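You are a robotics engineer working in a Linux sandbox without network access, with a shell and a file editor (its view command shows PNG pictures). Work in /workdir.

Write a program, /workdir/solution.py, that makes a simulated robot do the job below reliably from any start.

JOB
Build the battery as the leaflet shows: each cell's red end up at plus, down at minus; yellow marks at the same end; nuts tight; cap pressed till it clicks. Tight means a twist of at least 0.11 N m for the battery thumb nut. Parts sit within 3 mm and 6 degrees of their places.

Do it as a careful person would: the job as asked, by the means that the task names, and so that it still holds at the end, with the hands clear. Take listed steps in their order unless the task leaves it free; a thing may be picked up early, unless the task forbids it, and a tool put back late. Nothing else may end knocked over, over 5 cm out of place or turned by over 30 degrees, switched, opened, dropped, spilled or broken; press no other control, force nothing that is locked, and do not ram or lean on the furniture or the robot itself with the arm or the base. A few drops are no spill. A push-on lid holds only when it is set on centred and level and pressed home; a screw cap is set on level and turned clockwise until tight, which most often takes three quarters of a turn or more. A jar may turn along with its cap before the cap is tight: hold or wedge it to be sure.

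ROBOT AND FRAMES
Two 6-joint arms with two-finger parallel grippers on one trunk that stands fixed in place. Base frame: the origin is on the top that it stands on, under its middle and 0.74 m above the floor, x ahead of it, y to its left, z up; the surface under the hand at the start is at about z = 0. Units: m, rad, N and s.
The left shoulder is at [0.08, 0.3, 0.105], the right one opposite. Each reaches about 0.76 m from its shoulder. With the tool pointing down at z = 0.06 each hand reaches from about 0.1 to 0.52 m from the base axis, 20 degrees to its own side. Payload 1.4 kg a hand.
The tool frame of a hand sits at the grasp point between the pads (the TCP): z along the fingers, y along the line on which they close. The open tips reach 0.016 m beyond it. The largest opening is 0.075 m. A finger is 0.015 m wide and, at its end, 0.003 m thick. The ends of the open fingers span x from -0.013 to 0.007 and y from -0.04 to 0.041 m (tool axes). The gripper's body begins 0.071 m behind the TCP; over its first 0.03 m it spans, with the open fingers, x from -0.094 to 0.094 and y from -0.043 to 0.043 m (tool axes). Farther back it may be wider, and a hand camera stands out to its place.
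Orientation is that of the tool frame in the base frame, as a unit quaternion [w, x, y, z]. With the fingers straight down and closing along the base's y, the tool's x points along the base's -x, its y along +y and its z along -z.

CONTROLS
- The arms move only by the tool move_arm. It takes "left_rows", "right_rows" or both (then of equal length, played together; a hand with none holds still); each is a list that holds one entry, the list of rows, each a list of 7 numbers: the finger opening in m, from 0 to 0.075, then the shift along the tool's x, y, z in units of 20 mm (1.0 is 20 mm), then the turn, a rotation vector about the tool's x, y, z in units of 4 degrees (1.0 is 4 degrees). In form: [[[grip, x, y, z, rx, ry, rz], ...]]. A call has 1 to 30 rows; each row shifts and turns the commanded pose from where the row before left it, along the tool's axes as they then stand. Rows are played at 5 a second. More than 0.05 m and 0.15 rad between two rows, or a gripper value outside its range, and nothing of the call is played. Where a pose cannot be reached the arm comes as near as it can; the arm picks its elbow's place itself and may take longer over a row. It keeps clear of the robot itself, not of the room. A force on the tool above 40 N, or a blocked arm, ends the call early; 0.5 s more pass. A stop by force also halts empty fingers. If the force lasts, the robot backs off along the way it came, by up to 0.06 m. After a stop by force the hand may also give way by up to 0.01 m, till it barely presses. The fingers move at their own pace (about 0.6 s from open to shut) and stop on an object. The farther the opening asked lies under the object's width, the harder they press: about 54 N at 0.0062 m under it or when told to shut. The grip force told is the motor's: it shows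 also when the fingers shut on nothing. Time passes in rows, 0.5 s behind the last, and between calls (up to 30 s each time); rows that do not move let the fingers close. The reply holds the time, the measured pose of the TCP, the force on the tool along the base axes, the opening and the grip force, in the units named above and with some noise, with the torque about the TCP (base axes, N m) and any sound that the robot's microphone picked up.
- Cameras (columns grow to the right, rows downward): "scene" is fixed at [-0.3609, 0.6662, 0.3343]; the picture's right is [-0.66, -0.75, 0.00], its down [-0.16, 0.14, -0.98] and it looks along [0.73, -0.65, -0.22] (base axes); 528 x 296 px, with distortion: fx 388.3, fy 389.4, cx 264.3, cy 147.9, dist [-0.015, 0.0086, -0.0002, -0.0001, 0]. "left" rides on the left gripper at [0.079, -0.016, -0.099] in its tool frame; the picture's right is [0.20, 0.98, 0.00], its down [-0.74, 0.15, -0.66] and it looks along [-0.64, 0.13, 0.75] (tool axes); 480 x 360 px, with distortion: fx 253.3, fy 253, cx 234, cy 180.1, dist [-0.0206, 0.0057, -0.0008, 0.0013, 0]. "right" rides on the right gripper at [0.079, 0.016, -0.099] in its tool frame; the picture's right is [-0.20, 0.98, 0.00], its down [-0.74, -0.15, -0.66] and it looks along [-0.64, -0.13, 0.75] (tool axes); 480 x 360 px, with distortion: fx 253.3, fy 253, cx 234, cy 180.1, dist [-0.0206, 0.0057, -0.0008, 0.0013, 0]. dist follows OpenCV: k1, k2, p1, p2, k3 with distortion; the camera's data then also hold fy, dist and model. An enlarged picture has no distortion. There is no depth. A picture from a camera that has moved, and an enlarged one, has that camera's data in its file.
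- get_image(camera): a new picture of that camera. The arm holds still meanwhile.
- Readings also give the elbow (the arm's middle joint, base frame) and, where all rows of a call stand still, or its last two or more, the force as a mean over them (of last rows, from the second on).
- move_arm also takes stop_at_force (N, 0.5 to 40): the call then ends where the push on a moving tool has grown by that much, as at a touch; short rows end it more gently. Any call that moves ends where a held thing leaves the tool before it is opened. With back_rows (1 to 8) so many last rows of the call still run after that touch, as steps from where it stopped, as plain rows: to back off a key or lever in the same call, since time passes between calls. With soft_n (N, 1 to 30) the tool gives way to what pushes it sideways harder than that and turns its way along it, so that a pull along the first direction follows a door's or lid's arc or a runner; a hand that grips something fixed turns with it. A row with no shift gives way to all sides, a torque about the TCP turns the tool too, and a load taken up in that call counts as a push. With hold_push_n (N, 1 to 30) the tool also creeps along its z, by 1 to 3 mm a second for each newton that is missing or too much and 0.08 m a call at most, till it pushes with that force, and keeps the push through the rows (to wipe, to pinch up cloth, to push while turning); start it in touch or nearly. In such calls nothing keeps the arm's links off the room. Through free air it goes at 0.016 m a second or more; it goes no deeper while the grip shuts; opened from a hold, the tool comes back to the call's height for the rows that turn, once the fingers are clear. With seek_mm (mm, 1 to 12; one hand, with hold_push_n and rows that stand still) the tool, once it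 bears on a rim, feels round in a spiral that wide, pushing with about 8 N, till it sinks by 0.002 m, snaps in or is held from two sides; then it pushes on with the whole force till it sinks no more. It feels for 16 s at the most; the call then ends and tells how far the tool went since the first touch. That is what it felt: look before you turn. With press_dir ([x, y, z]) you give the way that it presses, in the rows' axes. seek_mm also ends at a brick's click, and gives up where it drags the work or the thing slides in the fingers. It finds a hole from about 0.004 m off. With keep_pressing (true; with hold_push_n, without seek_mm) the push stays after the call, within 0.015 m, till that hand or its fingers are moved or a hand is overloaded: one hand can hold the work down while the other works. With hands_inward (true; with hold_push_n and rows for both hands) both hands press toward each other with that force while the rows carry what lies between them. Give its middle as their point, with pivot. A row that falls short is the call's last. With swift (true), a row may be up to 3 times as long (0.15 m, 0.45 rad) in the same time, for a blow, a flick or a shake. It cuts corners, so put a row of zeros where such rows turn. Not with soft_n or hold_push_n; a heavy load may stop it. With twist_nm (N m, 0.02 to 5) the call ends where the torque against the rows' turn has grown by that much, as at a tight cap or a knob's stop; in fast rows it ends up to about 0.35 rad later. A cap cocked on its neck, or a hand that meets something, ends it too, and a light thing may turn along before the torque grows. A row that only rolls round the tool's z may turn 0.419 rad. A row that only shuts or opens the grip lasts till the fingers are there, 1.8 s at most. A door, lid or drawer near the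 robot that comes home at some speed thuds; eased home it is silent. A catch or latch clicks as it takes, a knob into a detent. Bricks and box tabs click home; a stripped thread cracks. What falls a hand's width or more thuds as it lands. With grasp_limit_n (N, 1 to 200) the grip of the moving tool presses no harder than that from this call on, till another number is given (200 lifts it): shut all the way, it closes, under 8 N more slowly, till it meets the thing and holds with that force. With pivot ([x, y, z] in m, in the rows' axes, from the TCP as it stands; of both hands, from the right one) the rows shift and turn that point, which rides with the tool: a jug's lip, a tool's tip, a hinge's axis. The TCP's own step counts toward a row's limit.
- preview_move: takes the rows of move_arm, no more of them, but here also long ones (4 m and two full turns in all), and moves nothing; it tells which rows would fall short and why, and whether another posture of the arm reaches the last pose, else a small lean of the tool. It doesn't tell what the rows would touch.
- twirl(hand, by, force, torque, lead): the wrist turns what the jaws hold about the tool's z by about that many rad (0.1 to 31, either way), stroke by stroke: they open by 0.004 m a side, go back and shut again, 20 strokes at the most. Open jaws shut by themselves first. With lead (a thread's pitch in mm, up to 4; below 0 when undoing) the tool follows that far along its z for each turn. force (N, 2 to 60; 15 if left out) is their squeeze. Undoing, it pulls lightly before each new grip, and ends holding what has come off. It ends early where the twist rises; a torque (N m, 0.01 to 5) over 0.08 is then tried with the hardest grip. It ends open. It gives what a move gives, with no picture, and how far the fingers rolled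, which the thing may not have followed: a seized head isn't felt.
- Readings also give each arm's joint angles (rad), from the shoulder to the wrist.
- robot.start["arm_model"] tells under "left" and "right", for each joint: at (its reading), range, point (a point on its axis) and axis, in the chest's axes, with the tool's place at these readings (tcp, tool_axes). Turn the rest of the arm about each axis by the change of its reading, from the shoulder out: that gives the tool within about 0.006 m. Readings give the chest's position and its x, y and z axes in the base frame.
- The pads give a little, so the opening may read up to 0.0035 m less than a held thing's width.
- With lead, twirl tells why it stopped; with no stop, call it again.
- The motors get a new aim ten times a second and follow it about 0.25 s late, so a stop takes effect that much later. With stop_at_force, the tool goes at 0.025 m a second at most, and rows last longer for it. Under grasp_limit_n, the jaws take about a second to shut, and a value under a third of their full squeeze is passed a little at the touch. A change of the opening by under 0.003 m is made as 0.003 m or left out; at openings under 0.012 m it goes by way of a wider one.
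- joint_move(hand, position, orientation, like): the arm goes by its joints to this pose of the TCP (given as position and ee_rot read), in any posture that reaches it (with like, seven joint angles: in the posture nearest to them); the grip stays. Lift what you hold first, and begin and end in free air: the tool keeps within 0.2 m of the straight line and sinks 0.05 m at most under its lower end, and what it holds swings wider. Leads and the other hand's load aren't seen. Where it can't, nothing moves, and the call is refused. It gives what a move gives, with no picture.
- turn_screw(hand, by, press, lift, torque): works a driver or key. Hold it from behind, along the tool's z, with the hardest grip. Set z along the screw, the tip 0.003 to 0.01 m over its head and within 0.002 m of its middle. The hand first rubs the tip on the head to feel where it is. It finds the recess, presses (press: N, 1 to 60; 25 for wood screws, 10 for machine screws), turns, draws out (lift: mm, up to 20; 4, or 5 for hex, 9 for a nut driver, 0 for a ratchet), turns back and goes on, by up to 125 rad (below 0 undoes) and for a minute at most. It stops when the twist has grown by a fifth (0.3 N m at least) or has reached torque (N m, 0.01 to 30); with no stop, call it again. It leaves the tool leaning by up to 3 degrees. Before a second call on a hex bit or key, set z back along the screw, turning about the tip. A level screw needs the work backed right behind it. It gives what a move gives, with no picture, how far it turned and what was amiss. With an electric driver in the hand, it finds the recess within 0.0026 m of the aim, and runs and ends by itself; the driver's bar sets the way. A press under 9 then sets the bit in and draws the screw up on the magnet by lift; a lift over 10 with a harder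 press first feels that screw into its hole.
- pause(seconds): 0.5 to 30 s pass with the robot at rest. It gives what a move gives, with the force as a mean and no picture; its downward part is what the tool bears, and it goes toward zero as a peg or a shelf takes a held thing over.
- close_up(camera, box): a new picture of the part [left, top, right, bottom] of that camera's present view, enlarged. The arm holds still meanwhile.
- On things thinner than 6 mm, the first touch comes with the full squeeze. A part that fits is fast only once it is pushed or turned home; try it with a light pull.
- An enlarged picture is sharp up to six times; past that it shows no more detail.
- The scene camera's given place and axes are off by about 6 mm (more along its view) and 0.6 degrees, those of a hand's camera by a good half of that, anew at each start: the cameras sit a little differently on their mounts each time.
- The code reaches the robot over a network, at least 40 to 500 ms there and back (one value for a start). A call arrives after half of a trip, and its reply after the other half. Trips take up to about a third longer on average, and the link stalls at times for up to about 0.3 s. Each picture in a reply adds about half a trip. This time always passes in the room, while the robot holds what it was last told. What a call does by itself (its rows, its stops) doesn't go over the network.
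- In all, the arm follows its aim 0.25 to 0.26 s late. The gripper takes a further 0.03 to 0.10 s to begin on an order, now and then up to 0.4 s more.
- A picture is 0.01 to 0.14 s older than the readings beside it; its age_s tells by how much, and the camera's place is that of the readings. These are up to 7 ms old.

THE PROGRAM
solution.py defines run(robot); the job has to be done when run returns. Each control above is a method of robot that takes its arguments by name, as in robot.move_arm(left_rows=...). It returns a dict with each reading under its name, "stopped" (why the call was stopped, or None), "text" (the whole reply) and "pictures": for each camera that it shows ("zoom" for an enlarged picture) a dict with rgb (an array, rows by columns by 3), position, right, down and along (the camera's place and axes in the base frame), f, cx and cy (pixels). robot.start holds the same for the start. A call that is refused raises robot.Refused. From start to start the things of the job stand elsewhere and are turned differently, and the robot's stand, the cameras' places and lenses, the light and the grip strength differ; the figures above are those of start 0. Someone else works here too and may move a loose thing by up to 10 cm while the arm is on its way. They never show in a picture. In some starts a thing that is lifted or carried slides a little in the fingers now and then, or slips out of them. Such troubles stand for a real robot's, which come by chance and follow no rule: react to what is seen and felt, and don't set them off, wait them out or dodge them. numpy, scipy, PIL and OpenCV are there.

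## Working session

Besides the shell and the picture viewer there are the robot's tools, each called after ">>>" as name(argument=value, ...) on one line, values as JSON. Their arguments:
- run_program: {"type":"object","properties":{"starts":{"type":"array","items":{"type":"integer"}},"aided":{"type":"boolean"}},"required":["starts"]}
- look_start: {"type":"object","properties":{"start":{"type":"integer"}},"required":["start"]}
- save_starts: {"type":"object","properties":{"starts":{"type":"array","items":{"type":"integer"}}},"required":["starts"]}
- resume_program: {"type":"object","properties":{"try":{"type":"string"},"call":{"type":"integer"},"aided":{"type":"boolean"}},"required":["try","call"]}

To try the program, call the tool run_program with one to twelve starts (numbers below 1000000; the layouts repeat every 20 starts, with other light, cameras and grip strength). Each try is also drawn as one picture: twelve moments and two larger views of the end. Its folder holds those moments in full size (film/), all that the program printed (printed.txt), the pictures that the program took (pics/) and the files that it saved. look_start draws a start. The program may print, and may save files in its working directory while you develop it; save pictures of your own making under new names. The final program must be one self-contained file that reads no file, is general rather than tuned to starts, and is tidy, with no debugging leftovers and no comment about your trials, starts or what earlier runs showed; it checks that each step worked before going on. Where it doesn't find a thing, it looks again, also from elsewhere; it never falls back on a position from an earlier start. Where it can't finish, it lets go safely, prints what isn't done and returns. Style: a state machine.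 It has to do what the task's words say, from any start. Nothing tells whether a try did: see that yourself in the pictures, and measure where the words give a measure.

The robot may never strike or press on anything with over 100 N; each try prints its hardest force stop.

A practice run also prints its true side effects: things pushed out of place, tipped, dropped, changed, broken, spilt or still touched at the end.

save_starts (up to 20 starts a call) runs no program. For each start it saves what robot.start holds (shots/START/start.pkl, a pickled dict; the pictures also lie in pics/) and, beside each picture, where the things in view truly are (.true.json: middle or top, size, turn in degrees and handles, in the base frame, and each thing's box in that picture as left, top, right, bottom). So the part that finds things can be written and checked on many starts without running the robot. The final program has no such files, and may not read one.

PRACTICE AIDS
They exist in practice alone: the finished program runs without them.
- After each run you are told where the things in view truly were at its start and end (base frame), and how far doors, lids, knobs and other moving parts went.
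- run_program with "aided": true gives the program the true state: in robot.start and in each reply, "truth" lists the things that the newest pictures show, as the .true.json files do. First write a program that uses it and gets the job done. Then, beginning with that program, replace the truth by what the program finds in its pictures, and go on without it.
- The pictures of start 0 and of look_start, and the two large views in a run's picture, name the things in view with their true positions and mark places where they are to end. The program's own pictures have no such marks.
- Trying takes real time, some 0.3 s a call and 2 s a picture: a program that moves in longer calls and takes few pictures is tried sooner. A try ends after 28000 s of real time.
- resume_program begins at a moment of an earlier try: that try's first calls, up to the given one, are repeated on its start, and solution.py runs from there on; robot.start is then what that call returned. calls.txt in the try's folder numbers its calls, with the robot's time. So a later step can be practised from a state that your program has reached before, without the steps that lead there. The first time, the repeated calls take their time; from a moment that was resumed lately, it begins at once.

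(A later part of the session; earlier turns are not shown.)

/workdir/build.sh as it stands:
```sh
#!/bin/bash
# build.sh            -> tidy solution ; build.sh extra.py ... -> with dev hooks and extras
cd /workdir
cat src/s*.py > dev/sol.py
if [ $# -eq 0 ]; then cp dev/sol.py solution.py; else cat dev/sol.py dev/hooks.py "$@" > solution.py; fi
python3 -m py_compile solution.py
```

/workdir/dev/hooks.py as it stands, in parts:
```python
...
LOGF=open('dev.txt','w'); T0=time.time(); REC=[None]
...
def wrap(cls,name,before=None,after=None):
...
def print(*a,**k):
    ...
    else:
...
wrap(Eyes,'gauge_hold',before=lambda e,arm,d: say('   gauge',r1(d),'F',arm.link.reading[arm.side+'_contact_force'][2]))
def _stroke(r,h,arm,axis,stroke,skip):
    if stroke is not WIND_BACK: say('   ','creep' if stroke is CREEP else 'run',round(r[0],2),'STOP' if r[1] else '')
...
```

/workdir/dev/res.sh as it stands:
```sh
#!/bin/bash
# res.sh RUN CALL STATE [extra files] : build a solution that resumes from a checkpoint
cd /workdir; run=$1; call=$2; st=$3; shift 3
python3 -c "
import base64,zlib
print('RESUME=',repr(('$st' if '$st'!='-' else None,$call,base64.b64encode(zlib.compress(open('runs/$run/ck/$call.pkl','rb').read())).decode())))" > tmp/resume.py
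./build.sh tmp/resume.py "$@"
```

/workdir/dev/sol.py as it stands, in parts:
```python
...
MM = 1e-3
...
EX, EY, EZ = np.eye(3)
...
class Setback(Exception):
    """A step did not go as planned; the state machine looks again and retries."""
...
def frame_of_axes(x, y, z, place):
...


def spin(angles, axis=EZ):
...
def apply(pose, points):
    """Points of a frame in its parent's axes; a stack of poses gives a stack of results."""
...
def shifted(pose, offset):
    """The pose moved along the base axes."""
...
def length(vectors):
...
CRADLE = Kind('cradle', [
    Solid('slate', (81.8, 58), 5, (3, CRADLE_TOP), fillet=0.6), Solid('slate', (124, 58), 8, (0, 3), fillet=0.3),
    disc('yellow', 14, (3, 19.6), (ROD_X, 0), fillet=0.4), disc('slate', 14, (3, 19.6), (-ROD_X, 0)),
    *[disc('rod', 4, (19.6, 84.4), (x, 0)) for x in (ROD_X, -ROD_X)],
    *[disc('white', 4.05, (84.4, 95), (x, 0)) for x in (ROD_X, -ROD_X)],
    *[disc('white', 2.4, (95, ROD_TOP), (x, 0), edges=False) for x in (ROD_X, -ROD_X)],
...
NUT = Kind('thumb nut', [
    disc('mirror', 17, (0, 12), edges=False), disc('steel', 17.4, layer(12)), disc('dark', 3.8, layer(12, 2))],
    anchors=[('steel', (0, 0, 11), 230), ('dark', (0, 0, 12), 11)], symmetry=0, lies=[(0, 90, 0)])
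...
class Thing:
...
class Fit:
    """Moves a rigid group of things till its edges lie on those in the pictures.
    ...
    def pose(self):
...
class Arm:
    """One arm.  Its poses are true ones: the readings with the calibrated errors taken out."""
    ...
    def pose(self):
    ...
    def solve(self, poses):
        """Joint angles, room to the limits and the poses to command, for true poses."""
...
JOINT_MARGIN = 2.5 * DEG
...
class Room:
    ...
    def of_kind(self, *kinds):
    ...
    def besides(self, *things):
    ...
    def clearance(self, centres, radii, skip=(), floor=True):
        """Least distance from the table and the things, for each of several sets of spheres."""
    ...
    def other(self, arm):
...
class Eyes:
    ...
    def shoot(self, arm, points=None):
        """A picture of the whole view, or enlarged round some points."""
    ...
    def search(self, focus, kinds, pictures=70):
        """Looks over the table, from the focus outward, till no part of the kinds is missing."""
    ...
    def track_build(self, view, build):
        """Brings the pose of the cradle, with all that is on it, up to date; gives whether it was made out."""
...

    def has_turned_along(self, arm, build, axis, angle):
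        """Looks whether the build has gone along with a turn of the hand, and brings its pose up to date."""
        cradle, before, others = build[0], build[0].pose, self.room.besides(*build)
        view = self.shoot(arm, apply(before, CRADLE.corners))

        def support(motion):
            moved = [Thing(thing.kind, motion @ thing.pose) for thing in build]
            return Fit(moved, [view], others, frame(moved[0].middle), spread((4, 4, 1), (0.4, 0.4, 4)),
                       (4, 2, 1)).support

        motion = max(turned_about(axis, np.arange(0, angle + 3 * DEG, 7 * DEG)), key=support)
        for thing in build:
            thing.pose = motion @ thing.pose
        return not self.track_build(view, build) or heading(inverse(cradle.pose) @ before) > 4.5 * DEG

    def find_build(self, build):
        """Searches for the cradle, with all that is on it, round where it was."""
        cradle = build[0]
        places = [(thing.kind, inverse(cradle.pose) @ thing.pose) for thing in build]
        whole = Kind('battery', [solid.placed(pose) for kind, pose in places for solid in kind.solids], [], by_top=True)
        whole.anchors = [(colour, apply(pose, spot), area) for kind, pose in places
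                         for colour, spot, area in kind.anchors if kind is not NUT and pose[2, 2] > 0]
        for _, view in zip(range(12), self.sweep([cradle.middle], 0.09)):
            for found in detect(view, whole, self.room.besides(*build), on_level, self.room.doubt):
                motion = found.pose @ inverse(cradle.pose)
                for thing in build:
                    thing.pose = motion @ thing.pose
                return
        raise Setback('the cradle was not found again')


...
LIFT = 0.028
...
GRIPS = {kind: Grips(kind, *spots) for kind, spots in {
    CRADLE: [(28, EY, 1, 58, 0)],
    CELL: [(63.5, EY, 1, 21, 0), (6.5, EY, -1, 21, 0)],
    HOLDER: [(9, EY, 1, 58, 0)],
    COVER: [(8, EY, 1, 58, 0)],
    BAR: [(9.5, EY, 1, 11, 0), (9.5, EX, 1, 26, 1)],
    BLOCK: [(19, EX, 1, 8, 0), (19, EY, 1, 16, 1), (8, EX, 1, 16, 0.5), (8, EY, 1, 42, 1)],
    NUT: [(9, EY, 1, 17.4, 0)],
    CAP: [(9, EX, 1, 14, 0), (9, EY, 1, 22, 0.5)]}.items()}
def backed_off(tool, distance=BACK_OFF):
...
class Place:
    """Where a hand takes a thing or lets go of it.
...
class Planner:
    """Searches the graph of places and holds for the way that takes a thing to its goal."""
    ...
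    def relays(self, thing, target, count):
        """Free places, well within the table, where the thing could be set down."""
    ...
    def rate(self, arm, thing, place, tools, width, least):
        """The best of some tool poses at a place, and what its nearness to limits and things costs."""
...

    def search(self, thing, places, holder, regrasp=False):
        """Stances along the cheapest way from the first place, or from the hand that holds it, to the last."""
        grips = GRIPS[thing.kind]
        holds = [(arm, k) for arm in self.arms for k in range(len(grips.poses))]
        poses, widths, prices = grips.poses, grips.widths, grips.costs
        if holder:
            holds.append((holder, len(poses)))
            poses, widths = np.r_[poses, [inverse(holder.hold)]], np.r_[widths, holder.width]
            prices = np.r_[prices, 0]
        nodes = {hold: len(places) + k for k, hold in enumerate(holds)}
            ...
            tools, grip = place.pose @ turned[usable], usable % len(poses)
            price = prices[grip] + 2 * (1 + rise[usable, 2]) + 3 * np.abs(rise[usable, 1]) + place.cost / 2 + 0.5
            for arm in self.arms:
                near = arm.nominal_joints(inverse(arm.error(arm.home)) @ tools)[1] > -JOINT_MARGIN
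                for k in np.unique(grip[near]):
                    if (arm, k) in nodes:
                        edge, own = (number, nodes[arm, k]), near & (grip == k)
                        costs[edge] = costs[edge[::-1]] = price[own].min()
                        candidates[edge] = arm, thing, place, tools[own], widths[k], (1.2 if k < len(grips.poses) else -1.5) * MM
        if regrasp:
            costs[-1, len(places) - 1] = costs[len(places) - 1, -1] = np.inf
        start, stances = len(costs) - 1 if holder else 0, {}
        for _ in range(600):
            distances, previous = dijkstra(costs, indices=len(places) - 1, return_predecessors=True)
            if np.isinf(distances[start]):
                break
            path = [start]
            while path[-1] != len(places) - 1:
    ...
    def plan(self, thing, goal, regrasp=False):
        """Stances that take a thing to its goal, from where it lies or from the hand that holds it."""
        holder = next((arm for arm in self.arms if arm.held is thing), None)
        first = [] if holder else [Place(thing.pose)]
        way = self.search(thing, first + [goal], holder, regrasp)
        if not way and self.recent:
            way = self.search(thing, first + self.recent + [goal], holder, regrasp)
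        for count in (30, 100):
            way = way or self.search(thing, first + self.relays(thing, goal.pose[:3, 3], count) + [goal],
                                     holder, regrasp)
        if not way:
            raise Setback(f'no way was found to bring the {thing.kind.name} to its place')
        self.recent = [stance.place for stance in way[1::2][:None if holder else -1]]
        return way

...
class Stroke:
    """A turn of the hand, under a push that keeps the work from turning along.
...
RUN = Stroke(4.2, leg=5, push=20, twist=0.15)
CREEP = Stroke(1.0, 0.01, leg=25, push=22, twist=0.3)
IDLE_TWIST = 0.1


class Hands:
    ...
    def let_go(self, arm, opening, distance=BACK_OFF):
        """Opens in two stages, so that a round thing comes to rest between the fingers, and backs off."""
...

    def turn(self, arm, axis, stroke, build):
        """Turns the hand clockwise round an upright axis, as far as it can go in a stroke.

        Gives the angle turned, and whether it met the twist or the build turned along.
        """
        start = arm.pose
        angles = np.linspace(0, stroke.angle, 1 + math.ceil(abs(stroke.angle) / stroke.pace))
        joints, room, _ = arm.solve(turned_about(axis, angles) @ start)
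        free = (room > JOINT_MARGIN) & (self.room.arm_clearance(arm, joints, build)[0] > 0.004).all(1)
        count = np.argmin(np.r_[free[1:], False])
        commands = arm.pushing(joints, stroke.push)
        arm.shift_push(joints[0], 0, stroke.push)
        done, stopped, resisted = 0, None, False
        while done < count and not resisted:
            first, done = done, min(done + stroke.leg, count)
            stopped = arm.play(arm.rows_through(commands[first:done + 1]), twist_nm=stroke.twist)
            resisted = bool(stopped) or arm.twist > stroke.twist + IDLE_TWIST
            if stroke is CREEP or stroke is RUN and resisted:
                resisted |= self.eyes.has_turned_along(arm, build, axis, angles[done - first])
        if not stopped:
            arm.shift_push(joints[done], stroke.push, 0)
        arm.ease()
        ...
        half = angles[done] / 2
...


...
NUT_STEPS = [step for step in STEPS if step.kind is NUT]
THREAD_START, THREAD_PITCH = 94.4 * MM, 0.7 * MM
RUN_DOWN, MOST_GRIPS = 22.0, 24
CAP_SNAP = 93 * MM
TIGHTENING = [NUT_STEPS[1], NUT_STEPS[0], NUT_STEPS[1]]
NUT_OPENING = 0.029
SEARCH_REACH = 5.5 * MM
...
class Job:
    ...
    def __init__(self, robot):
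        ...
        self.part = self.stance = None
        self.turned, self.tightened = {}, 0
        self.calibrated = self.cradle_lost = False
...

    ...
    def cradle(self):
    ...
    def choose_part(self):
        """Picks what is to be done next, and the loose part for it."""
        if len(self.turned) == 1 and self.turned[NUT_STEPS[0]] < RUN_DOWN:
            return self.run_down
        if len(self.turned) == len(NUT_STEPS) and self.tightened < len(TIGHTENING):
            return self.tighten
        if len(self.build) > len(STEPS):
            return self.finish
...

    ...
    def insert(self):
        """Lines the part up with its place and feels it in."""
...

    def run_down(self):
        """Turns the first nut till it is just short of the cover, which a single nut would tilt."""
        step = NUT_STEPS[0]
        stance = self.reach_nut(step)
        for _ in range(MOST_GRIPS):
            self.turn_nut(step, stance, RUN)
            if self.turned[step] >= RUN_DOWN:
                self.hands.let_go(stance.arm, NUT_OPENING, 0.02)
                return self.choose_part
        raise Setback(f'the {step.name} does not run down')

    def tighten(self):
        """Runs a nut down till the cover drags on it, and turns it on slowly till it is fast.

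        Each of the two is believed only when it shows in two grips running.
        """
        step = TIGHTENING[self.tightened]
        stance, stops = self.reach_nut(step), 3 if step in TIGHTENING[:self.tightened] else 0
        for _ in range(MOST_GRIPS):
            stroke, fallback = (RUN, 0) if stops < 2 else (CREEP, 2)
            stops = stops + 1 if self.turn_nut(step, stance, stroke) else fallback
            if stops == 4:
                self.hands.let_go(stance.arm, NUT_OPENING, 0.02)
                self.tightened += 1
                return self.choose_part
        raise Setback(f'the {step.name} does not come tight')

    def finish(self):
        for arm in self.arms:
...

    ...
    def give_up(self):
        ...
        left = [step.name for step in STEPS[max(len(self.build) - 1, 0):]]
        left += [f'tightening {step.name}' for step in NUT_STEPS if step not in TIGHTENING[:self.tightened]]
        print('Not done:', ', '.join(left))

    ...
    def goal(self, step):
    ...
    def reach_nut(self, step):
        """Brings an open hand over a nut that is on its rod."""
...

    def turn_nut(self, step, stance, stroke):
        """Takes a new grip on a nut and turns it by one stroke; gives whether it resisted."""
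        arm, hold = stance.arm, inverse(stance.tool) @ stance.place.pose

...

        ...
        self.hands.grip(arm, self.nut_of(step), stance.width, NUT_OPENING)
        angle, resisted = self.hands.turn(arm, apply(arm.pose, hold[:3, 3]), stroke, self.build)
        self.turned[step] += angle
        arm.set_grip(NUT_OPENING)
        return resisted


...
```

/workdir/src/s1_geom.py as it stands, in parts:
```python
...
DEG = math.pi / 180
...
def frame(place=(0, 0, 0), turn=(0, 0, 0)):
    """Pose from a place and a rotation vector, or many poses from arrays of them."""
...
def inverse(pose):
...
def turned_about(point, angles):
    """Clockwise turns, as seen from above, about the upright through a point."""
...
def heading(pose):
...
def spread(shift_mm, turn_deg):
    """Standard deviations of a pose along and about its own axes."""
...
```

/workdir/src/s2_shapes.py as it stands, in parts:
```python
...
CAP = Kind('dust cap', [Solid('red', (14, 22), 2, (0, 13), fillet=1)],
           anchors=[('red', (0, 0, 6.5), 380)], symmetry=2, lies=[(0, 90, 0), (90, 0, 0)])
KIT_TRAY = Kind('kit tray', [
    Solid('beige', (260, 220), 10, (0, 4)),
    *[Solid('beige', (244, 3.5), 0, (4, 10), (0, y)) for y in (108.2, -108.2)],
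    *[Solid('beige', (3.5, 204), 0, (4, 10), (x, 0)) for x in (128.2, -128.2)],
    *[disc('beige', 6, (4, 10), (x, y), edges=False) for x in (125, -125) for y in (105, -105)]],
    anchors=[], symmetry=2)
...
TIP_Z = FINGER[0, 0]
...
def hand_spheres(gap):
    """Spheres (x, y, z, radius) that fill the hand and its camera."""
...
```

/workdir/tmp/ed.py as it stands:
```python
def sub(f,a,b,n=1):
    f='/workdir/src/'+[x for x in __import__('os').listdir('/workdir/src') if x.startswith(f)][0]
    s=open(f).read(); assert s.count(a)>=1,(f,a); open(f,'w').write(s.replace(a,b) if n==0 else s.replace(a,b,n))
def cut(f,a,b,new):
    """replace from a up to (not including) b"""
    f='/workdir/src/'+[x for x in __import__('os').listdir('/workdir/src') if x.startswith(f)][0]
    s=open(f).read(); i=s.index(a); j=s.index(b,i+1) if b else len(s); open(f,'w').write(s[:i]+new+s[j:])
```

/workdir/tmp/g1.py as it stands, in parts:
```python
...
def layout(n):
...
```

```bash
cd /workdir && python3 - <<'E'
import sys; sys.path.insert(0,'tmp')
from ed import *
sub('s8',"""RUN_DOWN, MOST_GRIPS = 22.0, 24
CAP_SNAP = 93 * MM
TIGHTENING = [NUT_STEPS[1], NUT_STEPS[0], NUT_STEPS[1]]
""","""RUN_DOWN, LEAST_RUN, MOST_RUN = 36.3, 28.0, 60.0
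FIRM_STOPS = 2
CAP_SNAP = 93 * MM
""")
sub('s8',"self.turned, self.tightened = {}, 0","self.turned, self.stops = {}, {}")
sub('s8',"""        if len(self.turned) == 1 and self.turned[NUT_STEPS[0]] < RUN_DOWN:
            return self.run_down
        if len(self.turned) == len(NUT_STEPS) and self.tightened < len(TIGHTENING):
            return self.tighten
""","""        if len(self.stops) < len(self.turned):
            return self.run_down
        if len(self.stops) == len(NUT_STEPS) and min(self.stops.values()) < FIRM_STOPS:
            return self.tighten
""")
cut('s8',"    def run_down(self):","    def finish(self):",'''    def run_down(self):
        """Turns a nut till it is just short of the cover, which a single nut would tilt."""
        step = next(step for step in self.turned if step not in self.stops)
        stance, stalls = self.reach_nut(step), 0
        while self.turned[step] < RUN_DOWN and stalls < 3:
            angle, resisted = self.turn_nut(step, stance, RUN, RUN_DOWN + 0.15 - self.turned[step])
            stalls = stalls + 1 if resisted or angle < 0.3 else 0
        self.hands.let_go(stance.arm, NUT_OPENING, 0.02)
        if self.turned[step] < LEAST_RUN:
            raise Setback(f'the {step.name} does not run down')
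        self.stops[step] = 0
        return self.choose_part

    def tighten(self):
        """Turns the nuts on slowly and by turns, till each has stood fast twice running and once after the other."""
        step = min(self.stops, key=self.stops.get)
        if self.turned[step] > MOST_RUN:
            return self.give_up
        stance = self.reach_nut(step)
        resisted = self.turn_nut(step, stance, CREEP)[1]
        stops = self.stops.pop(step)
        if not resisted:
            self.stops = {other: min(count, FIRM_STOPS - 1) for other, count in self.stops.items()}
        self.stops[step] = stops + 1 if resisted else 0
        self.hands.let_go(stance.arm, NUT_OPENING, 0.02)
        return self.choose_part

''')
sub('s8',"if step not in TIGHTENING[:self.tightened]]","if self.stops.get(step, 0) < FIRM_STOPS]")
sub('s8','''    def turn_nut(self, step, stance, stroke):
        """Takes a new grip on a nut and turns it by one stroke; gives whether it resisted."""''','''    def turn_nut(self, step, stance, stroke, most=np.inf):
        """Takes a new grip on a nut and turns it by one stroke; gives the angle and whether it resisted."""''')
sub('s8',"hold[:3, 3]), stroke, self.build)","hold[:3, 3]), stroke, self.build, most)")
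sub('s8',"        return resisted\n","        return angle, resisted\n")
sub('s7',"def turn(self, arm, axis, stroke, build):","def turn(self, arm, axis, stroke, build, most=np.inf):")
sub('s7',"""        angles = np.linspace(0, stroke.angle, 1 + math.ceil(abs(stroke.angle) / stroke.pace))
""","""        angle = min(stroke.angle, most)
        angles = np.linspace(0, angle, 1 + math.ceil(abs(angle) / stroke.pace))
""")
sub('s7',"CREEP = Stroke(1.0, 0.01, leg=25, push=22, twist=0.3)","CREEP = Stroke(1.4, 0.014, leg=20, push=25, twist=0.33)")
E
cat > dev/x2.py <<'E'
STOP[0]=2
def _tell(r,job,step,stance,*a):
    job.eyes.shoot(stance.arm,apply(job.cradle.pose,CRADLE.corners))
wrap(Job,'turn_nut',after=_tell)
_play=Arm.play
def play(arm,rows,**o):
    r=_play(arm,rows,**o)
    if o.get('twist_nm')==CREEP.twist: LOGF.write(' %.2f%s'%(arm.twist,'!' if r else ''))
    return r
Arm.play=play
def _fix(job): job.__dict__.setdefault('stops',{})
wrap(Job,'run',before=lambda job,*a: _fix(job))
E
dev/res.sh 024_start0 1084 choose_part dev/x2.py
```

```text
(no output)
```

>>> resume_program(try="024_start0", call=1084, aided=true)

```text
start 0: the program ran to its end; ended at 1538 s after 18 calls; force stops 0; side effects: pack nut is still touched; picture: runs/044_start0/film.png
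truly, at the start (base frame, m): round cell middle [0.218, 0.432, 0.039], turned 145.0 degrees; round cell middle [0.281, 0.441, 0.039], turned -111.0 degrees; round cell middle [0.256, 0.359, 0.039], turned -85.0 degrees; round cell middle [0.316, 0.364, 0.039], turned -85.0 degrees; round cell middle [0.275, 0.324, 0.039], turned 21.0 degrees; round cell middle [0.369, 0.241, 0.035], turned -107.0 degrees; link bar middle [0.122, -0.119, 0.005], turned -138.0 degrees; link bar middle [0.183, -0.02, 0.005], turned -99.0 degrees; top holder middle [0.272, -0.08, 0.011], turned -90.0 degrees; terminal block middle [0.322, -0.178, 0.015], turned -90.0 degrees; battery cover middle [0.362, -0.08, 0.009], turned -90.0 degrees; battery thumb nut middle [0.38, -0.178, 0.01], turned -90.0 degrees; battery thumb nut middle [0.38, -0.226, 0.01], turned -90.0 degrees; dust cap middle [0.216, -0.063, 0.011], turned 70.0 degrees; cell tray middle [0.278, 0.361, 0.01], turned -85.0 degrees; battery kit tray middle [0.304, -0.13, 0.005], turned -90.0 degrees
truly, at the end (base frame, m): cell cradle middle [0.314, 0.117, 0.048], turned -70.0 degrees; round cell middle [0.335, 0.098, 0.039], turned -20.0 degrees; round cell middle [0.317, 0.145, 0.039], turned 66.0 degrees; round cell middle [0.326, 0.121, 0.039], turned -120.0 degrees; top holder middle [0.314, 0.117, 0.074], turned -70.0 degrees; terminal block middle [0.321, 0.097, 0.088], turned -70.0 degrees; battery cover middle [0.314, 0.117, 0.086], turned -70.0 degrees; battery thumb nut middle [0.332, 0.068, 0.097], turned 158.0 degrees; battery thumb nut middle [0.296, 0.165, 0.098], turned -57.0 degrees; dust cap middle [0.216, -0.067, 0.011], turned 71.0 degrees; battery leaflet middle [0.563, 0.082, 0.133], turned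 -84.0 degrees; battery kit tray middle [0.305, -0.133, 0.005], turned -89.0 degrees; cell tray middle [0.278, 0.361, 0.01], turned -85.0 degrees
CRASH
0 setbacks
```

```bash
cd /workdir && grep -v "refit cradle" runs/044_start0/dev.txt | cut -c1-150 | tr '\n' '|' | sed 's/choose_part[^|]*|//g; s/  */ /g' | cut -c1-2500; echo; python3 tmp/n1.py 024_start0:0:1084 044_start0 | sed 's/.*\(1075.*\)/\1/'
```

```text
run_down #1084 t1507 r0 |Traceback (most recent call last):| File "solution.py", line 2321, in run| job.run(getattr(job,RESUME[0] or name))| ~~~~~~~^^^^^^^^^^^^^^^^^^^^^^^^^^^^^^^^| File "solution.py", line 2283, in g| r=f(*a,**k)| File "solution.py", line 1949, in run| state = state()| File "solution.py", line 2283, in g| r=f(*a,**k)| File "solution.py", line 2116, in run_down| angle, resisted = self.turn_nut(step, stance, RUN, RUN_DOWN + 0.15 - self.turned[step])| ~~~~~~~~~~~~~^^^^^^^^^^^^^^^^^^^^^^^^^^^^^^^^^^^^^^^^^^^^^^^^^^^^^^^^| File "solution.py", line 2283, in g| r=f(*a,**k)| File "solution.py", line 2233, in turn_nut| angle, resisted = self.hands.turn(arm, apply(arm.pose, hold[:3, 3]), stroke, self.build, most)| ~~~~~~~~~~~~~~~^^^^^^^^^^^^^^^^^^^^^^^^^^^^^^^^^^^^^^^^^^^^^^^^^^^^^^^^^^^^^| File "solution.py", line 2284, in g| if after: after(r,*a,**k)| ~~~~~^^^^^^^^^^|TypeError: _stroke() takes 6 positional arguments but 7 were given|| !! CRASH|end #1102 r31|

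1075:98/1432
1075:98/1192 1090:98/1425
```

```bash
cd /workdir && sed -i 's/def _stroke(r,h,arm,axis,stroke,skip):/def _stroke(r,h,arm,axis,stroke,*a):/' dev/hooks.py && cat > dev/lg.sh <<'E'
#!/bin/bash
# lg.sh RUN [chars] : compact log
grep -v "refit cradle 0\.[5-9]\|refit cradle 1\|stock" /workdir/runs/$1/dev.txt | cut -c1-150 | tr '\n' '|' | sed 's/choose_part[^|]*|//g; s/  */ /g; s/ t[0-9]* r[0-9]* //g' | tail -c ${2:-2500}; echo
E
chmod +x dev/lg.sh; dev/res.sh 024_start0 1084 choose_part dev/x2.py
```

```text
(no output)
```

>>> resume_program(try="024_start0", call=1084, aided=true)

```text
start 0: the program ran to its end; ended at 2077 s after 338 calls; force stops 0; side effects: none; picture: runs/045_start0/film.png
truly, at the start (base frame, m): round cell middle [0.218, 0.432, 0.039], turned 145.0 degrees; round cell middle [0.281, 0.441, 0.039], turned -111.0 degrees; round cell middle [0.256, 0.359, 0.039], turned -85.0 degrees; round cell middle [0.316, 0.364, 0.039], turned -85.0 degrees; round cell middle [0.275, 0.324, 0.039], turned 21.0 degrees; round cell middle [0.369, 0.241, 0.035], turned -107.0 degrees; link bar middle [0.122, -0.119, 0.005], turned -138.0 degrees; link bar middle [0.183, -0.02, 0.005], turned -99.0 degrees; top holder middle [0.272, -0.08, 0.011], turned -90.0 degrees; terminal block middle [0.322, -0.178, 0.015], turned -90.0 degrees; battery cover middle [0.362, -0.08, 0.009], turned -90.0 degrees; battery thumb nut middle [0.38, -0.178, 0.01], turned -90.0 degrees; battery thumb nut middle [0.38, -0.226, 0.01], turned -90.0 degrees; dust cap middle [0.216, -0.063, 0.011], turned 70.0 degrees; cell tray middle [0.278, 0.361, 0.01], turned -85.0 degrees; battery kit tray middle [0.304, -0.13, 0.005], turned -90.0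 degrees
truly, at the end (base frame, m): cell cradle middle [0.286, 0.115, 0.048], turned -103.0 degrees; round cell middle [0.293, 0.088, 0.039], turned -54.0 degrees; round cell middle [0.304, 0.137, 0.039], turned 33.0 degrees; round cell middle [0.298, 0.112, 0.039], turned -154.0 degrees; top holder middle [0.286, 0.116, 0.074], turned -104.0 degrees; terminal block middle [0.281, 0.094, 0.087], turned -104.0 degrees; battery cover middle [0.287, 0.116, 0.086], turned -104.0 degrees; battery thumb nut middle [0.274, 0.065, 0.096], turned -52.0 degrees; battery thumb nut middle [0.298, 0.166, 0.096], turned 148.0 degrees; dust cap middle [0.281, 0.094, 0.098], turned 77.0 degrees; cell tray middle [0.278, 0.361, 0.01], turned -85.0 degrees; battery kit tray middle [0.305, -0.133, 0.005], turned -89.0 degrees; battery leaflet middle [0.563, 0.082, 0.133], turned -84.0 degrees
The battery is built.
0 setbacks
```

```bash
cd /workdir && dev/lg.sh 045_start0; python3 tmp/n1.py 024_start0:0:1084 045_start0 | sed 's/.*\(1075.*\)/\1/'
```

```text
run_down #1084| run 4.05 | run 4.05 | run 3.35 |run_down #1145| run 4.19 | run 4.2 | run 3.06 |tighten #1202| creep 1.38 |tighten #1229| creep 1.38 |tighten #1254| creep 1.08 STOP|tighten #1280| creep 1.38 |tighten #1306| creep 0.54 STOP|tighten #1327| creep 0.49 STOP|tighten #1346| creep 1.39 STOP|take #1373| plan dust cap l1(21,-6) l1(28,10)| #1376 refit cap 1.00 n55 [0.6, -4.7, -0.2] [-0.3, 0.2, -0.1] | #1384 hold cap 0.88 n25 [-0.2, 0.8, 0.2] [0.3, 0.0, -0.1] |carry #1384| plan dust cap l0(28,10)| #1387 hold cap 0.88 n25 [-0.1, 0.8, 0.2] [0.1, 0.0, -0.1] |gauge #1389| sink left 0.3 F 3.1| #1395 hold cap 0.92 n25 [-0.1, 0.8, 0.2] [0.3, 0.0, -0.0] | gauge 0.7 F 3.1|insert #1398| spiral True 3 [-2.6, 0.5, -4.4, -0.5]| sink left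 -0.3 F 6.6|press #1413| #1414 move_arm {} {'heard': 'snap'}|release #1415|check #1419| #1421 refit cap 1.00 n55 [0.0, 0.1, 0.1] [-0.6, 0.8, 0.1] |finish #1421| !! The battery is built.|end #1422 r585|
1075:98/1432 1106:97/1675 1123:97/1901 1142:96/2086 1215:96/2092 1217:96/2107 1219:96/2123 1221:96/2139 1223:96/2154 1240:97/2154 1242:96/2154 1244:96/2155 1248:96/2154 1268:96/2169 1270:96/2184 1272:96/2198 1274:96/2212 1300:97/2212 1303:96/2212 1324:96/2211 1339:96/2212 1341:96/2213 1343:96/2214 1359:96/2213 1367:97/2213 1370:96/2213
1075:98/1192 1092:98/1425 1164:97/1653 1181:97/1889 1199:97/2065 1223:97/2066 1240:97/2081 1242:96/2097 1244:96/2112 1246:96/2127 1248:96/2142 1251:96/2143 1292:96/2146 1294:96/2160 1296:96/2173 1298:96/2187 1300:96/2201 1319:96/2213 1321:96/2223 1341:96/2224 1351:96/2226 1359:96/2233 1363:96/2243 1365:96/2256 1367:96/2266 1370:96/2267
```

```bash
cd /workdir && python3 - <<'E'
import sys; sys.path.insert(0,'tmp')
from ed import *
cut('s5',"    def has_turned_along(self","    def find_build(",'''    def follow_build(self, arm, build, axis, angle):
        """Like track_build, where the build may have gone along with a turn of the hand by up to an angle."""
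        others = self.room.besides(*build)
        view = self.shoot(arm, apply(build[0].pose, CRADLE.corners))

        def support(motion):
            moved = [Thing(thing.kind, motion @ thing.pose) for thing in build]
            return Fit(moved, [view], others, frame(moved[0].middle), spread((4, 4, 1), (0.4, 0.4, 4)),
                       (4, 2, 1)).support

        motion = max(turned_about(axis, np.arange(0, angle + 3 * DEG, 7 * DEG)), key=support)
        for thing in build:
            thing.pose = motion @ thing.pose
        return self.track_build(view, build)

''')
sub('s7',"""                resisted |= self.eyes.has_turned_along(arm, build, axis, angles[done - first])
""","""                seen = self.eyes.follow_build(arm, build, axis, angles[done - first])
                resisted |= not seen or heading(inverse(build[0].pose) @ stood) > TURNED_ALONG
""")
sub('s7',"        start = arm.pose\n        angle = min","        start, stood = arm.pose, build[0].pose\n        angle = min")
sub('s7',"IDLE_TWIST = 0.1\n","IDLE_TWIST = 0.1\nTURNED_ALONG = 6 * DEG\n")
E
./build.sh; cat tmp/g1.py; cat src/s1_geom.py | sed -n 1,114p
```

```text
import sys; sys.path.insert(0,'/workdir/dev')
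from off import *
import json
def layout(n):
    T={}
    for f in glob.glob(f'/workdir/shots/{n}/**/*.true.json',recursive=True):
        d=json.load(open(f))
        for t in (d if isinstance(d,list) else d.get('things',d.get('truth'))): T[t['name'],tuple(np.round(t['centre'],3))]=t
    link=Link(Fake(pickle.load(open(f'/workdir/shots/{n}/start.pkl','rb')))); room=Room(link.arms); eyes=Eyes(link,room); room.doubt=.005
    for t in T.values():
        if t['name'] not in TN: continue
        k=TN[t['name']]; R=spin(t['yaw']*DEG)
        if t.get('tilt',0)>60: R=R@frame(turn=(0,math.pi/2,0))
        room.things.append(Thing(k,frame(t['centre'])@R@frame(-k.middle)))
    if not room.of_kind(CRADLE): room.things.append(Thing(CRADLE,frame((.3,.12,0))))
    stand=frame((.53,-.03,0),(0,0,45*DEG)) if n in(16,18) else frame((.55,.1,0))
    room.screens=[Thing(LEAFLET, stand @ frame(-LEAFLET_DEPTH / 2 * EX, -LEAFLET_SLOPE * EY))]
    eyes.green=np.ones(FLOOR_GRID.shape[:2],np.float32)
    return link,room,eyes
if __name__=='__main__':
  print({k.name:len(g.poses) for k,g in GRIPS.items()})
  for n in map(int,sys.argv[1:]):
    link,room,eyes=layout(n); P=Planner(room,eyes); C=room.of_kind(CRADLE)[0].pose; s=f'{n}: '
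    def go(t,pose,offs):
        global s
        t0=time.time()
        try: w=P.plan(t,Place(C@pose,0,offs,8*DEG,(2*MM,))); s+=' '.join('%s%.0f'%(x.arm.side[0],180-lean(x.tool)/DEG) for x in w)
        except Setback: s+='NONE'
        s+=' (%.1f)|'%(time.time()-t0); t.pose=C@pose
    cells=room.of_kind(CELL)
    for t,p in zip(cells,POCKETS):
        go(t,frame(np.r_[p,17 if is_plus(p) else 87]*MM,(0 if is_plus(p) else math.pi,0,0)),[.02*EZ,.025*EZ+C[:3,1]*np.sign(p[1])*.02]); t.pose=shifted(t.pose,-.014*EZ)
    for k,p in ((HOLDER,(0,0,66)),(BAR,(-12.5,12.5,78)),(BAR,(-12.5,-12.5,78)),(BLOCK,(22,0,72)),(COVER,(0,0,80)),(NUT,(52,0,90)),(NUT,(-52,0,90)),(CAP,(22,0,90))):
        ts=[t for t in room.of_kind(k) if t.pose[2,3]<.03]
        if ts: s+=k.name.split()[-1]+' '; go(ts[0],frame(np.array(p)*MM),[((102-p[2]) if k in(HOLDER,COVER,NUT) else 12)*MM*EZ])
    print(s,flush=True)
"""Builds the six-cell battery as its leaflet shows.

The hand cameras find the parts by fitting their shapes to the pictures, and the arms are
calibrated on the cradle.  A state machine then takes the leaflet's steps one by one: find the
part, take it (passing it between the hands where reach or its way up demands), set it in,
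check the result.  Lengths are in metres, except in the tables of shapes, which use mm.
"""
import copy
import math

import cv2
import numpy as np
from scipy.sparse.csgraph import dijkstra
from scipy.spatial import ConvexHull
from scipy.spatial.transform import Rotation

MM = 1e-3
DEG = math.pi / 180
EX, EY, EZ = np.eye(3)
RANDOM = np.random.default_rng(0)


class Setback(Exception):
    """A step did not go as planned; the state machine looks again and retries."""


# ---------------------------------------------------------------------------------------------
# Poses, as 4 x 4 matrices

def frame(place=(0, 0, 0), turn=(0, 0, 0)):
    """Pose from a place and a rotation vector, or many poses from arrays of them."""
    place, turn = np.broadcast_arrays(np.asarray(place, float), np.asarray(turn, float))
    pose = np.zeros(place.shape[:-1] + (4, 4))
    matrices = Rotation.from_rotvec(turn.reshape(-1, 3).copy()).as_matrix()
    pose[..., :3, :3] = matrices.reshape(place.shape + (3,))
    pose[..., :3, 3] = place
    pose[..., 3, 3] = 1
    return pose


def frame_of_axes(x, y, z, place):
    pose = frame(place)
    left, _, right = np.linalg.svd(np.column_stack([x, y, z]))
    pose[:3, :3] = left @ right
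    return pose


def spin(angles, axis=EZ):
    return frame(turn=np.multiply.outer(angles, axis))


def inverse(pose):
    return np.linalg.inv(pose)


def apply(pose, points):
    """Points of a frame in its parent's axes; a stack of poses gives a stack of results."""
    points = np.asarray(points, float)
    if points.ndim == 1:
        return pose[..., :3, :3] @ points + pose[..., :3, 3]
    return points @ np.swapaxes(pose[..., :3, :3], -1, -2) + pose[..., None, :3, 3]


def turn_of(pose):
    return Rotation.from_matrix(pose[..., :3, :3]).as_rotvec()


def change(start, end):
    """Shift and turn that lead from one pose to another, in the first one's axes."""
    step = inverse(start) @ end
    return np.r_[step[:3, 3], turn_of(step)]


def nudged(pose, step):
    return pose @ frame(step[:3], step[3:6])


def shifted(pose, offset):
    """The pose moved along the base axes."""
    return frame(offset) @ pose


def turned_about(point, angles):
    """Clockwise turns, as seen from above, about the upright through a point."""
    return frame(point) @ spin(-angles) @ frame(-point)


def length(vectors):
    return np.linalg.norm(vectors, axis=-1)


def unit(vectors):
    return vectors / (length(vectors)[..., None] + 1e-12)


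def heading(pose):
    return math.atan2(pose[1, 0], pose[0, 0])


def lean(pose):
    """Angle between a pose's z and the vertical."""
    return math.acos(np.clip(pose[2, 2], -1, 1))


def around(point, radius):
    """The point and six others at a distance from it."""
    return point + radius * np.r_[np.zeros((1, 3)), np.eye(3), -np.eye(3)]


def spread(shift_mm, turn_deg):
    """Standard deviations of a pose along and about its own axes."""
    return np.r_[np.ones(3) * shift_mm * MM, np.ones(3) * turn_deg * DEG]
```

```bash
cd /workdir && python3 tmp/g1.py 16 18 2>&1 | cut -c1-700; python3 - <<'E'
import sys; sys.path.insert(0,'/workdir/tmp')
from g1 import *
link,room,eyes=layout(16)
print([(t.kind.name[-5:],np.round(t.middle*100).astype(int).tolist(),round(heading(t.pose)/DEG)) for t in room.things])
P=Planner(room,eyes); arm=link.arms[1]
for t in room.of_kind(NUT):
    g=GRIPS[NUT]; tools=t.pose@(g.spins[:,None]@g.poses).reshape(-1,4,4)
    j,rm,_=arm.solve(tools); ln=np.round(180-np.arccos(tools[:,2,2])/DEG)
    print(t.middle,[(a,int((rm[ln==a]>JOINT_MARGIN).sum())) for a in np.unique(ln)])
    for a in (30,45,60):
        k=(ln==a)&(rm>0)
        if k.any(): print(a,P.rate(arm,t,Place(t.pose),tools[k],.0174,.0012)[0],end='; ')
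E
```

```text
{'cradle': 30, 'cell': 104, 'top holder': 52, 'cover': 52, 'link bar': 86, 'terminal block': 188, 'thumb nut': 52, 'dust cap': 104}
16: r0 r0 (0.1)|l60 l30 r30 r60 r0 r0 (3.5)|l60 l30 r30 r60 r0 r0 (0.6)|r0 r0 (0.1)|r45 r45 l45 l45 r0 r0 (4.8)|r0 r0 (0.1)|holder r0 r0 r0 r0 (0.2)|bar r0 r0 (0.1)|bar r0 r0 (0.0)|block r30 r30 r0 r0 (0.9)|cover r15 r15 r0 r0 (0.3)|nut NONE (1.9)|nut r30 r30 r0 r0 (0.5)|cap r0 r0 (0.1)|
18: r0 r0 (0.1)|r60 r30 r30 r60 r0 r0 (3.5)|r60 r30 r30 r60 r0 r0 (0.5)|r0 r0 (0.1)|r60 r30 r30 r60 r0 r0 (3.3)|r0 r0 (0.1)|holder r0 r0 (0.0)|bar r0 r0 (0.0)|bar r0 r0 (0.0)|block r45 r45 r0 r0 (1.0)|cover r15 r15 r0 r0 (0.1)|nut r15 r15 r0 r0 (0.6)|nut r45 r45 r0 r0 (0.4)|cap r0 r0 (0.1)|
[('radle', [33, -19, 5], 170), ('cell', [12, -2, 4], -45), ('cell', [16, 2, 4], -45), ('cell', [16, -6, 4], -45), ('cell', [21, 1, 4], -120), ('cell', [20, -10, 4], -45), ('cell', [24, -6, 4], -45), ('k bar', [40, -61, 0], 90), ('k bar', [44, -42, 1], -13), ('older', [46, -36, 1], -45), ('block', [61, -38, 2], 52), ('cover', [52, -30, 1], -45), ('b nut', [67, -35, 1], 92), ('b nut', [64, -29, 1], 170), ('t cap', [44, -26, 1], -45), (' tray', [52, -37, 0], -45)]
[ 0.668 -0.349  0.006] [(np.float64(0.0), 0), (np.float64(15.0), 0), (np.float64(30.0), 0), (np.float64(45.0), 24), (np.float64(60.0), 32), (np.float64(75.0), 32), (np.float64(90.0), 38)]
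45 inf; 60 inf; [ 0.637 -0.288  0.006] [(np.float64(0.0), 0), (np.float64(15.0), 0), (np.float64(30.0), 24), (np.float64(45.0), 36), (np.float64(60.0), 40), (np.float64(75.0), 36), (np.float64(90.0), 36), (np.float64(nan), 0)]
30 0.7512430389893339; 45 1.738830944254913; 60 inf; <stdin>:8: RuntimeWarning: invalid value encountered in arccos
```

```bash
cd /workdir && sed -n '/^def hand_hulls/,/^HAND_BULK/p;/^TIP_Z/,+3p' src/s2_shapes.py | head -70; python3 - <<'E'
import sys; sys.path.insert(0,'/workdir/tmp')
from g1 import *
link,room,eyes=layout(16)
room.things=[t for t in room.things if t.kind in (NUT,KIT_TRAY,CAP)]
P=Planner(room,eyes); arm=link.arms[1]; t=room.of_kind(NUT)[0]
print(apply(inverse(room.of_kind(KIT_TRAY)[0].pose),t.middle))
g=GRIPS[NUT]; tools=t.pose@(g.spins[:,None]@g.poses).reshape(-1,4,4)
j,rm,_=arm.solve(tools); ln=np.round(180-np.arccos(np.clip(tools[:,2,2],-1,1))/DEG)
hand=hand_spheres(.0244); slack = 0.03 * np.maximum(length(hand[:, :3] - TIP_Z * EZ) - 0.02, 0)
gaps=room.clearance(apply(tools,hand[:,:3]),hand[:,3]+slack,[t]); rm2=arm.solve(shifted(tools,LIFT*EZ))[1]; rm3=arm.solve(backed_off(tools))[1]
for k in np.flatnonzero((rm>0)&(ln<70)&(gaps>-.002)): print(ln[k],round(math.atan2(tools[k,1,2],tools[k,0,2])/DEG),round(tools[k,2,0],1),round(gaps[k]/MM,1),np.round([rm[k]/DEG,rm2[k]/DEG,rm3[k]/DEG]),end=' | ')
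E
```

```text
TIP_Z = FINGER[0, 0]
FULL_GAP = 0.075


def hand_hulls(gap):
    """The fingers and the gripper's body, as they hide things from the hand's camera."""
    hulls = []
    for hand in (1, -1):
        levels = [[(x, hand * (gap / 2 + y), z) for x in (back, front) for y in (0, thickness)]
                  for z, back, front, thickness in FINGER]
        hulls += [Hull(np.vstack(levels[i:j]), 0.7 * MM) for i, j in ((0, 3), (2, 5))]
    body = [(x, y, z) for x in (-0.105, 0.008) for y in (-0.065, 0.065) for z in (-0.054, -0.095)]
    return hulls + [Hull(np.array(body), 2 * MM)]


def hand_spheres(gap):
    """Spheres (x, y, z, radius) that fill the hand and its camera."""
    spheres = []
    for z in np.r_[14.5:0:-3.5, -2:-20:-5, -24:-55:-9] * MM:
        back, front, thickness = (np.interp(-z, -FINGER[:, 0], FINGER[:, k]) for k in (1, 2, 3))
        radius = thickness / 2
        for x in np.linspace(back + radius, front - radius, 2 + int((front - back) / (1.5 * thickness))):
            spheres += [(x, hand * (gap / 2 + radius), z, radius) for hand in (1, -1)]
    spheres += [(x, y, z, 0.011) for x in np.linspace(-0.096, -0.002, 7)
                for y in np.linspace(-0.038, 0.038, 6) for z in (-0.066, -0.088)]
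    spheres += [(x, y, -0.111, 0.02) for x, y in ((0.082, 0.014), (0.082, -0.014), (0.045, 0), (0.01, 0))]
    return np.array(spheres)


# The room that the robot keeps free round its hand when it nears itself, as spheres.
HAND_BULK = np.array([(-0.002, 0, -0.005, 0.025), (-0.025, 0, -0.065, 0.088), (-0.075, 0, -0.075, 0.04),
[0.0891 0.1216 0.006 ]
45.0 32 -0.7 -1.4 [21. 15. 26.] | 45.0 32 -0.7 -1.5 [21. 16. 26.] | 45.0 32 -0.7 -1.4 [21. 15. 26.] | 45.0 32 -0.7 -1.5 [21. 16. 26.] | 
```

```bash
cd /workdir && python3 - <<'E'
import sys; sys.path.insert(0,'/workdir/tmp')
from g1 import *
link,room,eyes=layout(16)
room.things=[t for t in room.things if t.kind in (NUT,KIT_TRAY,CAP)]
P=Planner(room,eyes); arm=link.arms[1]; t=room.of_kind(NUT)[0]
hand=hand_spheres(.0244); slack = 0.03 * np.maximum(length(hand[:, :3] - TIP_Z * EZ) - 0.02, 0)
for h in (9,10.5):
  for a in (32,35,37.5,40,45):
    poses=[]
    for s in (1,-1):
      z=-spin(s*a*DEG,EY)[:3,2]
      for y in (EY,-EY): poses.append(frame_of_axes(np.cross(y,z),y,z,h*MM*EZ-(TIP_Z-4.5*MM)*z))
    tools=t.pose@(spin(np.arange(0,360,7.5)*DEG)[:,None]@np.array(poses)).reshape(-1,4,4)
    rm=np.minimum(arm.solve(tools)[1],arm.solve(shifted(tools,LIFT*EZ))[1]); gaps=room.clearance(apply(tools,hand[:,:3]),hand[:,3]+slack,[t])
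    k=rm>JOINT_MARGIN
    print(h,a,k.sum(),k.any() and round(gaps[k].max()/MM,1),end=' | ')
E
```

```text
9 32 0 False | 9 35 2 -3.4 | 9 37.5 14 -2.8 | 9 40 18 -1.5 | 9 45 22 -1.4 | 10.5 32 0 False | 10.5 35 0 False | 10.5 37.5 14 -1.5 | 10.5 40 18 -1.3 | 10.5 45 22 0.1 | 
```

```bash
cd /workdir && python3 - <<'E'
import sys; sys.path.insert(0,'tmp')
from ed import *
sub('s6',"NUT: [(9, EY, 1, 17.4, 0)],","NUT: [(9, EY, 1, 17.4, 0), (12, EY, 1, 17.4, 3)],")
sub('s6','''    def search(self, thing, places, holder, regrasp=False):
        """Stances along the cheapest way from the first place, or from the hand that holds it, to the last."""''','''    def search(self, thing, places, holder, regrasp=False, least=1.2 * MM):
        """Stances along the cheapest way from the first place, or from the hand that holds it, to the last.

        A new hold keeps the hand at the least distance from other things.
        """''')
sub('s6',"""                        candidates[edge] = arm, thing, place, tools[own], widths[k], (1.2 if k < len(grips.poses) else -1.5) * MM
""","""                        distance = least if k < len(grips.poses) else -1.5 * MM
                        candidates[edge] = arm, thing, place, tools[own], widths[k], distance
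""")
sub('s6',"""        for count in (30, 100):
            way = way or self.search(thing, first + self.relays(thing, goal.pose[:3, 3], count) + [goal],
                                     holder, regrasp)
""","""        for count, least in ((30, 1.2 * MM), (100, 1.2 * MM), (60, 0.0)):
            way = way or self.search(thing, first + self.relays(thing, goal.pose[:3, 3], count) + [goal],
                                     holder, regrasp, least)
""")
E
./build.sh; python3 tmp/g1.py 16 2>&1 | tail -1 | cut -c200-700; ./build.sh /dev/null
```

```text
0 (0.8)|cover r15 r15 r0 r0 (0.3)|nut r45 r45 r0 r0 (6.9)|nut r30 r30 r0 r0 (0.5)|cap r0 r0 (0.1)|
```

>>> run_program(starts=[1,6,16], aided=true)

```text
start 1: the program ran to its end; ended at 1131 s after 603 calls; force stops 0; side effects: none; picture: runs/046_start1/film.png
truly, at the start (base frame, m): cell cradle middle [0.322, 0.08, 0.048], turned -144.0 degrees; round cell middle [0.272, 0.402, 0.039], turned -90.0 degrees; round cell middle [0.332, 0.403, 0.039], turned -90.0 degrees; round cell middle [0.206, 0.351, 0.035], turned 69.0 degrees; round cell middle [0.332, 0.345, 0.039], turned -90.0 degrees; round cell middle [0.245, 0.237, 0.035], turned 125.0 degrees; round cell middle [0.332, 0.287, 0.039], turned -90.0 degrees; link bar middle [0.254, -0.294, 0.005], turned 79.0 degrees; link bar middle [0.272, -0.231, 0.009], turned -20.0 degrees; top holder middle [0.27, -0.09, 0.011], turned -89.0 degrees; terminal block middle [0.319, -0.22, 0.015], turned -170.0 degrees; battery cover middle [0.36, -0.089, 0.009], turned -89.0 degrees; battery thumb nut middle [0.38, -0.186, 0.01], turned -89.0 degrees; battery thumb nut middle [0.426, -0.261, 0.006], turned -143.0 degrees; dust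 cap middle [0.399, -0.218, 0.011], turned -100.0 degrees; cell tray middle [0.294, 0.345, 0.01], turned -90.0 degrees
truly, at the end (base frame, m): cell cradle middle [0.322, 0.08, 0.048], turned -144.0 degrees; round cell middle [0.272, 0.402, 0.039], turned -90.0 degrees; round cell middle [0.332, 0.403, 0.039], turned -90.0 degrees; round cell middle [0.206, 0.351, 0.035], turned 69.0 degrees; round cell middle [0.332, 0.345, 0.039], turned -90.0 degrees; round cell middle [0.245, 0.237, 0.035], turned 125.0 degrees; round cell middle [0.332, 0.287, 0.039], turned -90.0 degrees; link bar middle [0.254, -0.294, 0.005], turned 79.0 degrees; link bar middle [0.272, -0.231, 0.009], turned -20.0 degrees; top holder middle [0.27, -0.09, 0.011], turned -89.0 degrees; terminal block middle [0.319, -0.22, 0.015], turned -170.0 degrees; battery cover middle [0.36, -0.089, 0.009], turned -89.0 degrees; battery thumb nut middle [0.38, -0.186, 0.01], turned -89.0 degrees; battery thumb nut middle [0.426, -0.261, 0.006], turned -143.0 degrees; dust cap middle [0.399, -0.218, 0.011], turned -100.0 degrees; battery kit tray middle [0.303, -0.14, 0.005], turned -89.0 degrees
ABORT Setback: no way was found to bring the cell to its place.
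5 setbacks

start 6: the program ran to its end; ended at 1809 s after 1023 calls; force stops 0; side effects: none; picture: runs/046_start6/film.png
truly, at the start (base frame, m): cell cradle middle [0.262, 0.163, 0.048], turned 28.0 degrees; round cell middle [0.247, 0.463, 0.039], turned 172.0 degrees; round cell middle [0.339, 0.477, 0.04], turned -79.0 degrees; round cell middle [0.272, 0.395, 0.039], turned -90.0 degrees; round cell middle [0.332, 0.395, 0.039], turned -90.0 degrees; round cell middle [0.272, 0.338, 0.039], turned -90.0 degrees; round cell middle [0.332, 0.338, 0.039], turned -90.0 degrees; link bar middle [0.138, -0.088, 0.005], turned -4.0 degrees; link bar middle [0.278, -0.165, 0.009], turned 140.0 degrees; top holder middle [0.272, -0.03, 0.011], turned -90.0 degrees; terminal block middle [0.208, 0.017, 0.015], turned 174.0 degrees; battery cover middle [0.362, -0.03, 0.009], turned -90.0 degrees; battery thumb nut middle [0.399, -0.118, 0.01], turned -127.0 degrees; battery thumb nut middle [0.401, -0.177, 0.01], turned -52.0 degrees; dust cap middle [0.339, -0.156, 0.011], turned -102.0 degrees; cell tray middle [0.294, 0.395, 0.01], turned -90.0 degrees
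truly, at the end (base frame, m): cell cradle middle [0.262, 0.163, 0.048], turned 28.0 degrees; round cell middle [0.247, 0.463, 0.039], turned 172.0 degrees; round cell middle [0.339, 0.477, 0.04], turned -79.0 degrees; round cell middle [0.272, 0.395, 0.039], turned -90.0 degrees; round cell middle [0.332, 0.395, 0.039], turned -90.0 degrees; round cell middle [0.272, 0.338, 0.039], turned -90.0 degrees; round cell middle [0.332, 0.338, 0.039], turned -90.0 degrees; link bar middle [0.138, -0.088, 0.005], turned -4.0 degrees; link bar middle [0.278, -0.165, 0.009], turned 140.0 degrees; top holder middle [0.272, -0.03, 0.011], turned -90.0 degrees; terminal block middle [0.208, 0.017, 0.015], turned 174.0 degrees; battery cover middle [0.362, -0.03, 0.009], turned -90.0 degrees; battery thumb nut middle [0.399, -0.118, 0.01], turned -127.0 degrees; battery thumb nut middle [0.401, -0.177, 0.01], turned -52.0 degrees; dust cap middle [0.339, -0.156, 0.011], turned -102.0 degrees; battery kit tray middle [0.304, -0.08, 0.005], turned -90.0 degrees
ABORT Setback: no way was found to bring the cell to its place.
8 setbacks

start 16: the program ran to its end; ended at 1549 s after 904 calls; force stops 0; side effects: none; picture: runs/046_start16/film.png
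truly, at the start (base frame, m): cell cradle middle [0.332, -0.186, 0.048], turned 170.0 degrees; round cell middle [0.12, -0.018, 0.039], turned -45.0 degrees; round cell middle [0.162, 0.024, 0.039], turned -45.0 degrees; round cell middle [0.161, -0.059, 0.039], turned -45.0 degrees; round cell middle [0.208, 0.011, 0.039], turned -120.0 degrees; round cell middle [0.201, -0.099, 0.039], turned -45.0 degrees; round cell middle [0.244, -0.057, 0.039], turned -45.0 degrees; link bar middle [0.396, -0.606, 0.005], turned 90.0 degrees; link bar middle [0.445, -0.424, 0.009], turned -13.0 degrees; top holder middle [0.461, -0.359, 0.011], turned -45.0 degrees; terminal block middle [0.609, -0.378, 0.015], turned 52.0 degrees; battery cover middle [0.525, -0.296, 0.009], turned -45.0 degrees; battery thumb nut middle [0.668, -0.349, 0.006], turned 92.0 degrees; battery thumb nut middle [0.637, -0.288, 0.006], turned 170.0 degrees; dust cap middle [0.44, -0.256, 0.007], turned -45.0 degrees; battery kit tray middle [0.519, -0.372, 0.005], turned -45.0 degrees
truly, at the end (base frame, m): cell cradle middle [0.332, -0.186, 0.048], turned 170.0 degrees; round cell middle [0.12, -0.018, 0.039], turned -45.0 degrees; round cell middle [0.162, 0.024, 0.039], turned -45.0 degrees; round cell middle [0.161, -0.059, 0.039], turned -45.0 degrees; round cell middle [0.208, 0.011, 0.039], turned -120.0 degrees; round cell middle [0.201, -0.099, 0.039], turned -45.0 degrees; round cell middle [0.244, -0.057, 0.039], turned -45.0 degrees; link bar middle [0.396, -0.606, 0.005], turned 90.0 degrees; link bar middle [0.445, -0.424, 0.009], turned -13.0 degrees; top holder middle [0.461, -0.359, 0.011], turned -45.0 degrees; terminal block middle [0.609, -0.378, 0.015], turned 52.0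 degrees; battery cover middle [0.525, -0.296, 0.009], turned -45.0 degrees; battery thumb nut middle [0.668, -0.349, 0.006], turned 92.0 degrees; battery thumb nut middle [0.637, -0.288, 0.006], turned 170.0 degrees; dust cap middle [0.44, -0.256, 0.007], turned -45.0 degrees; cell tray middle [0.176, -0.043, 0.01], turned -45.0 degrees
ABORT Setback: the left arm was kept from its goal.
13 setbacks
```

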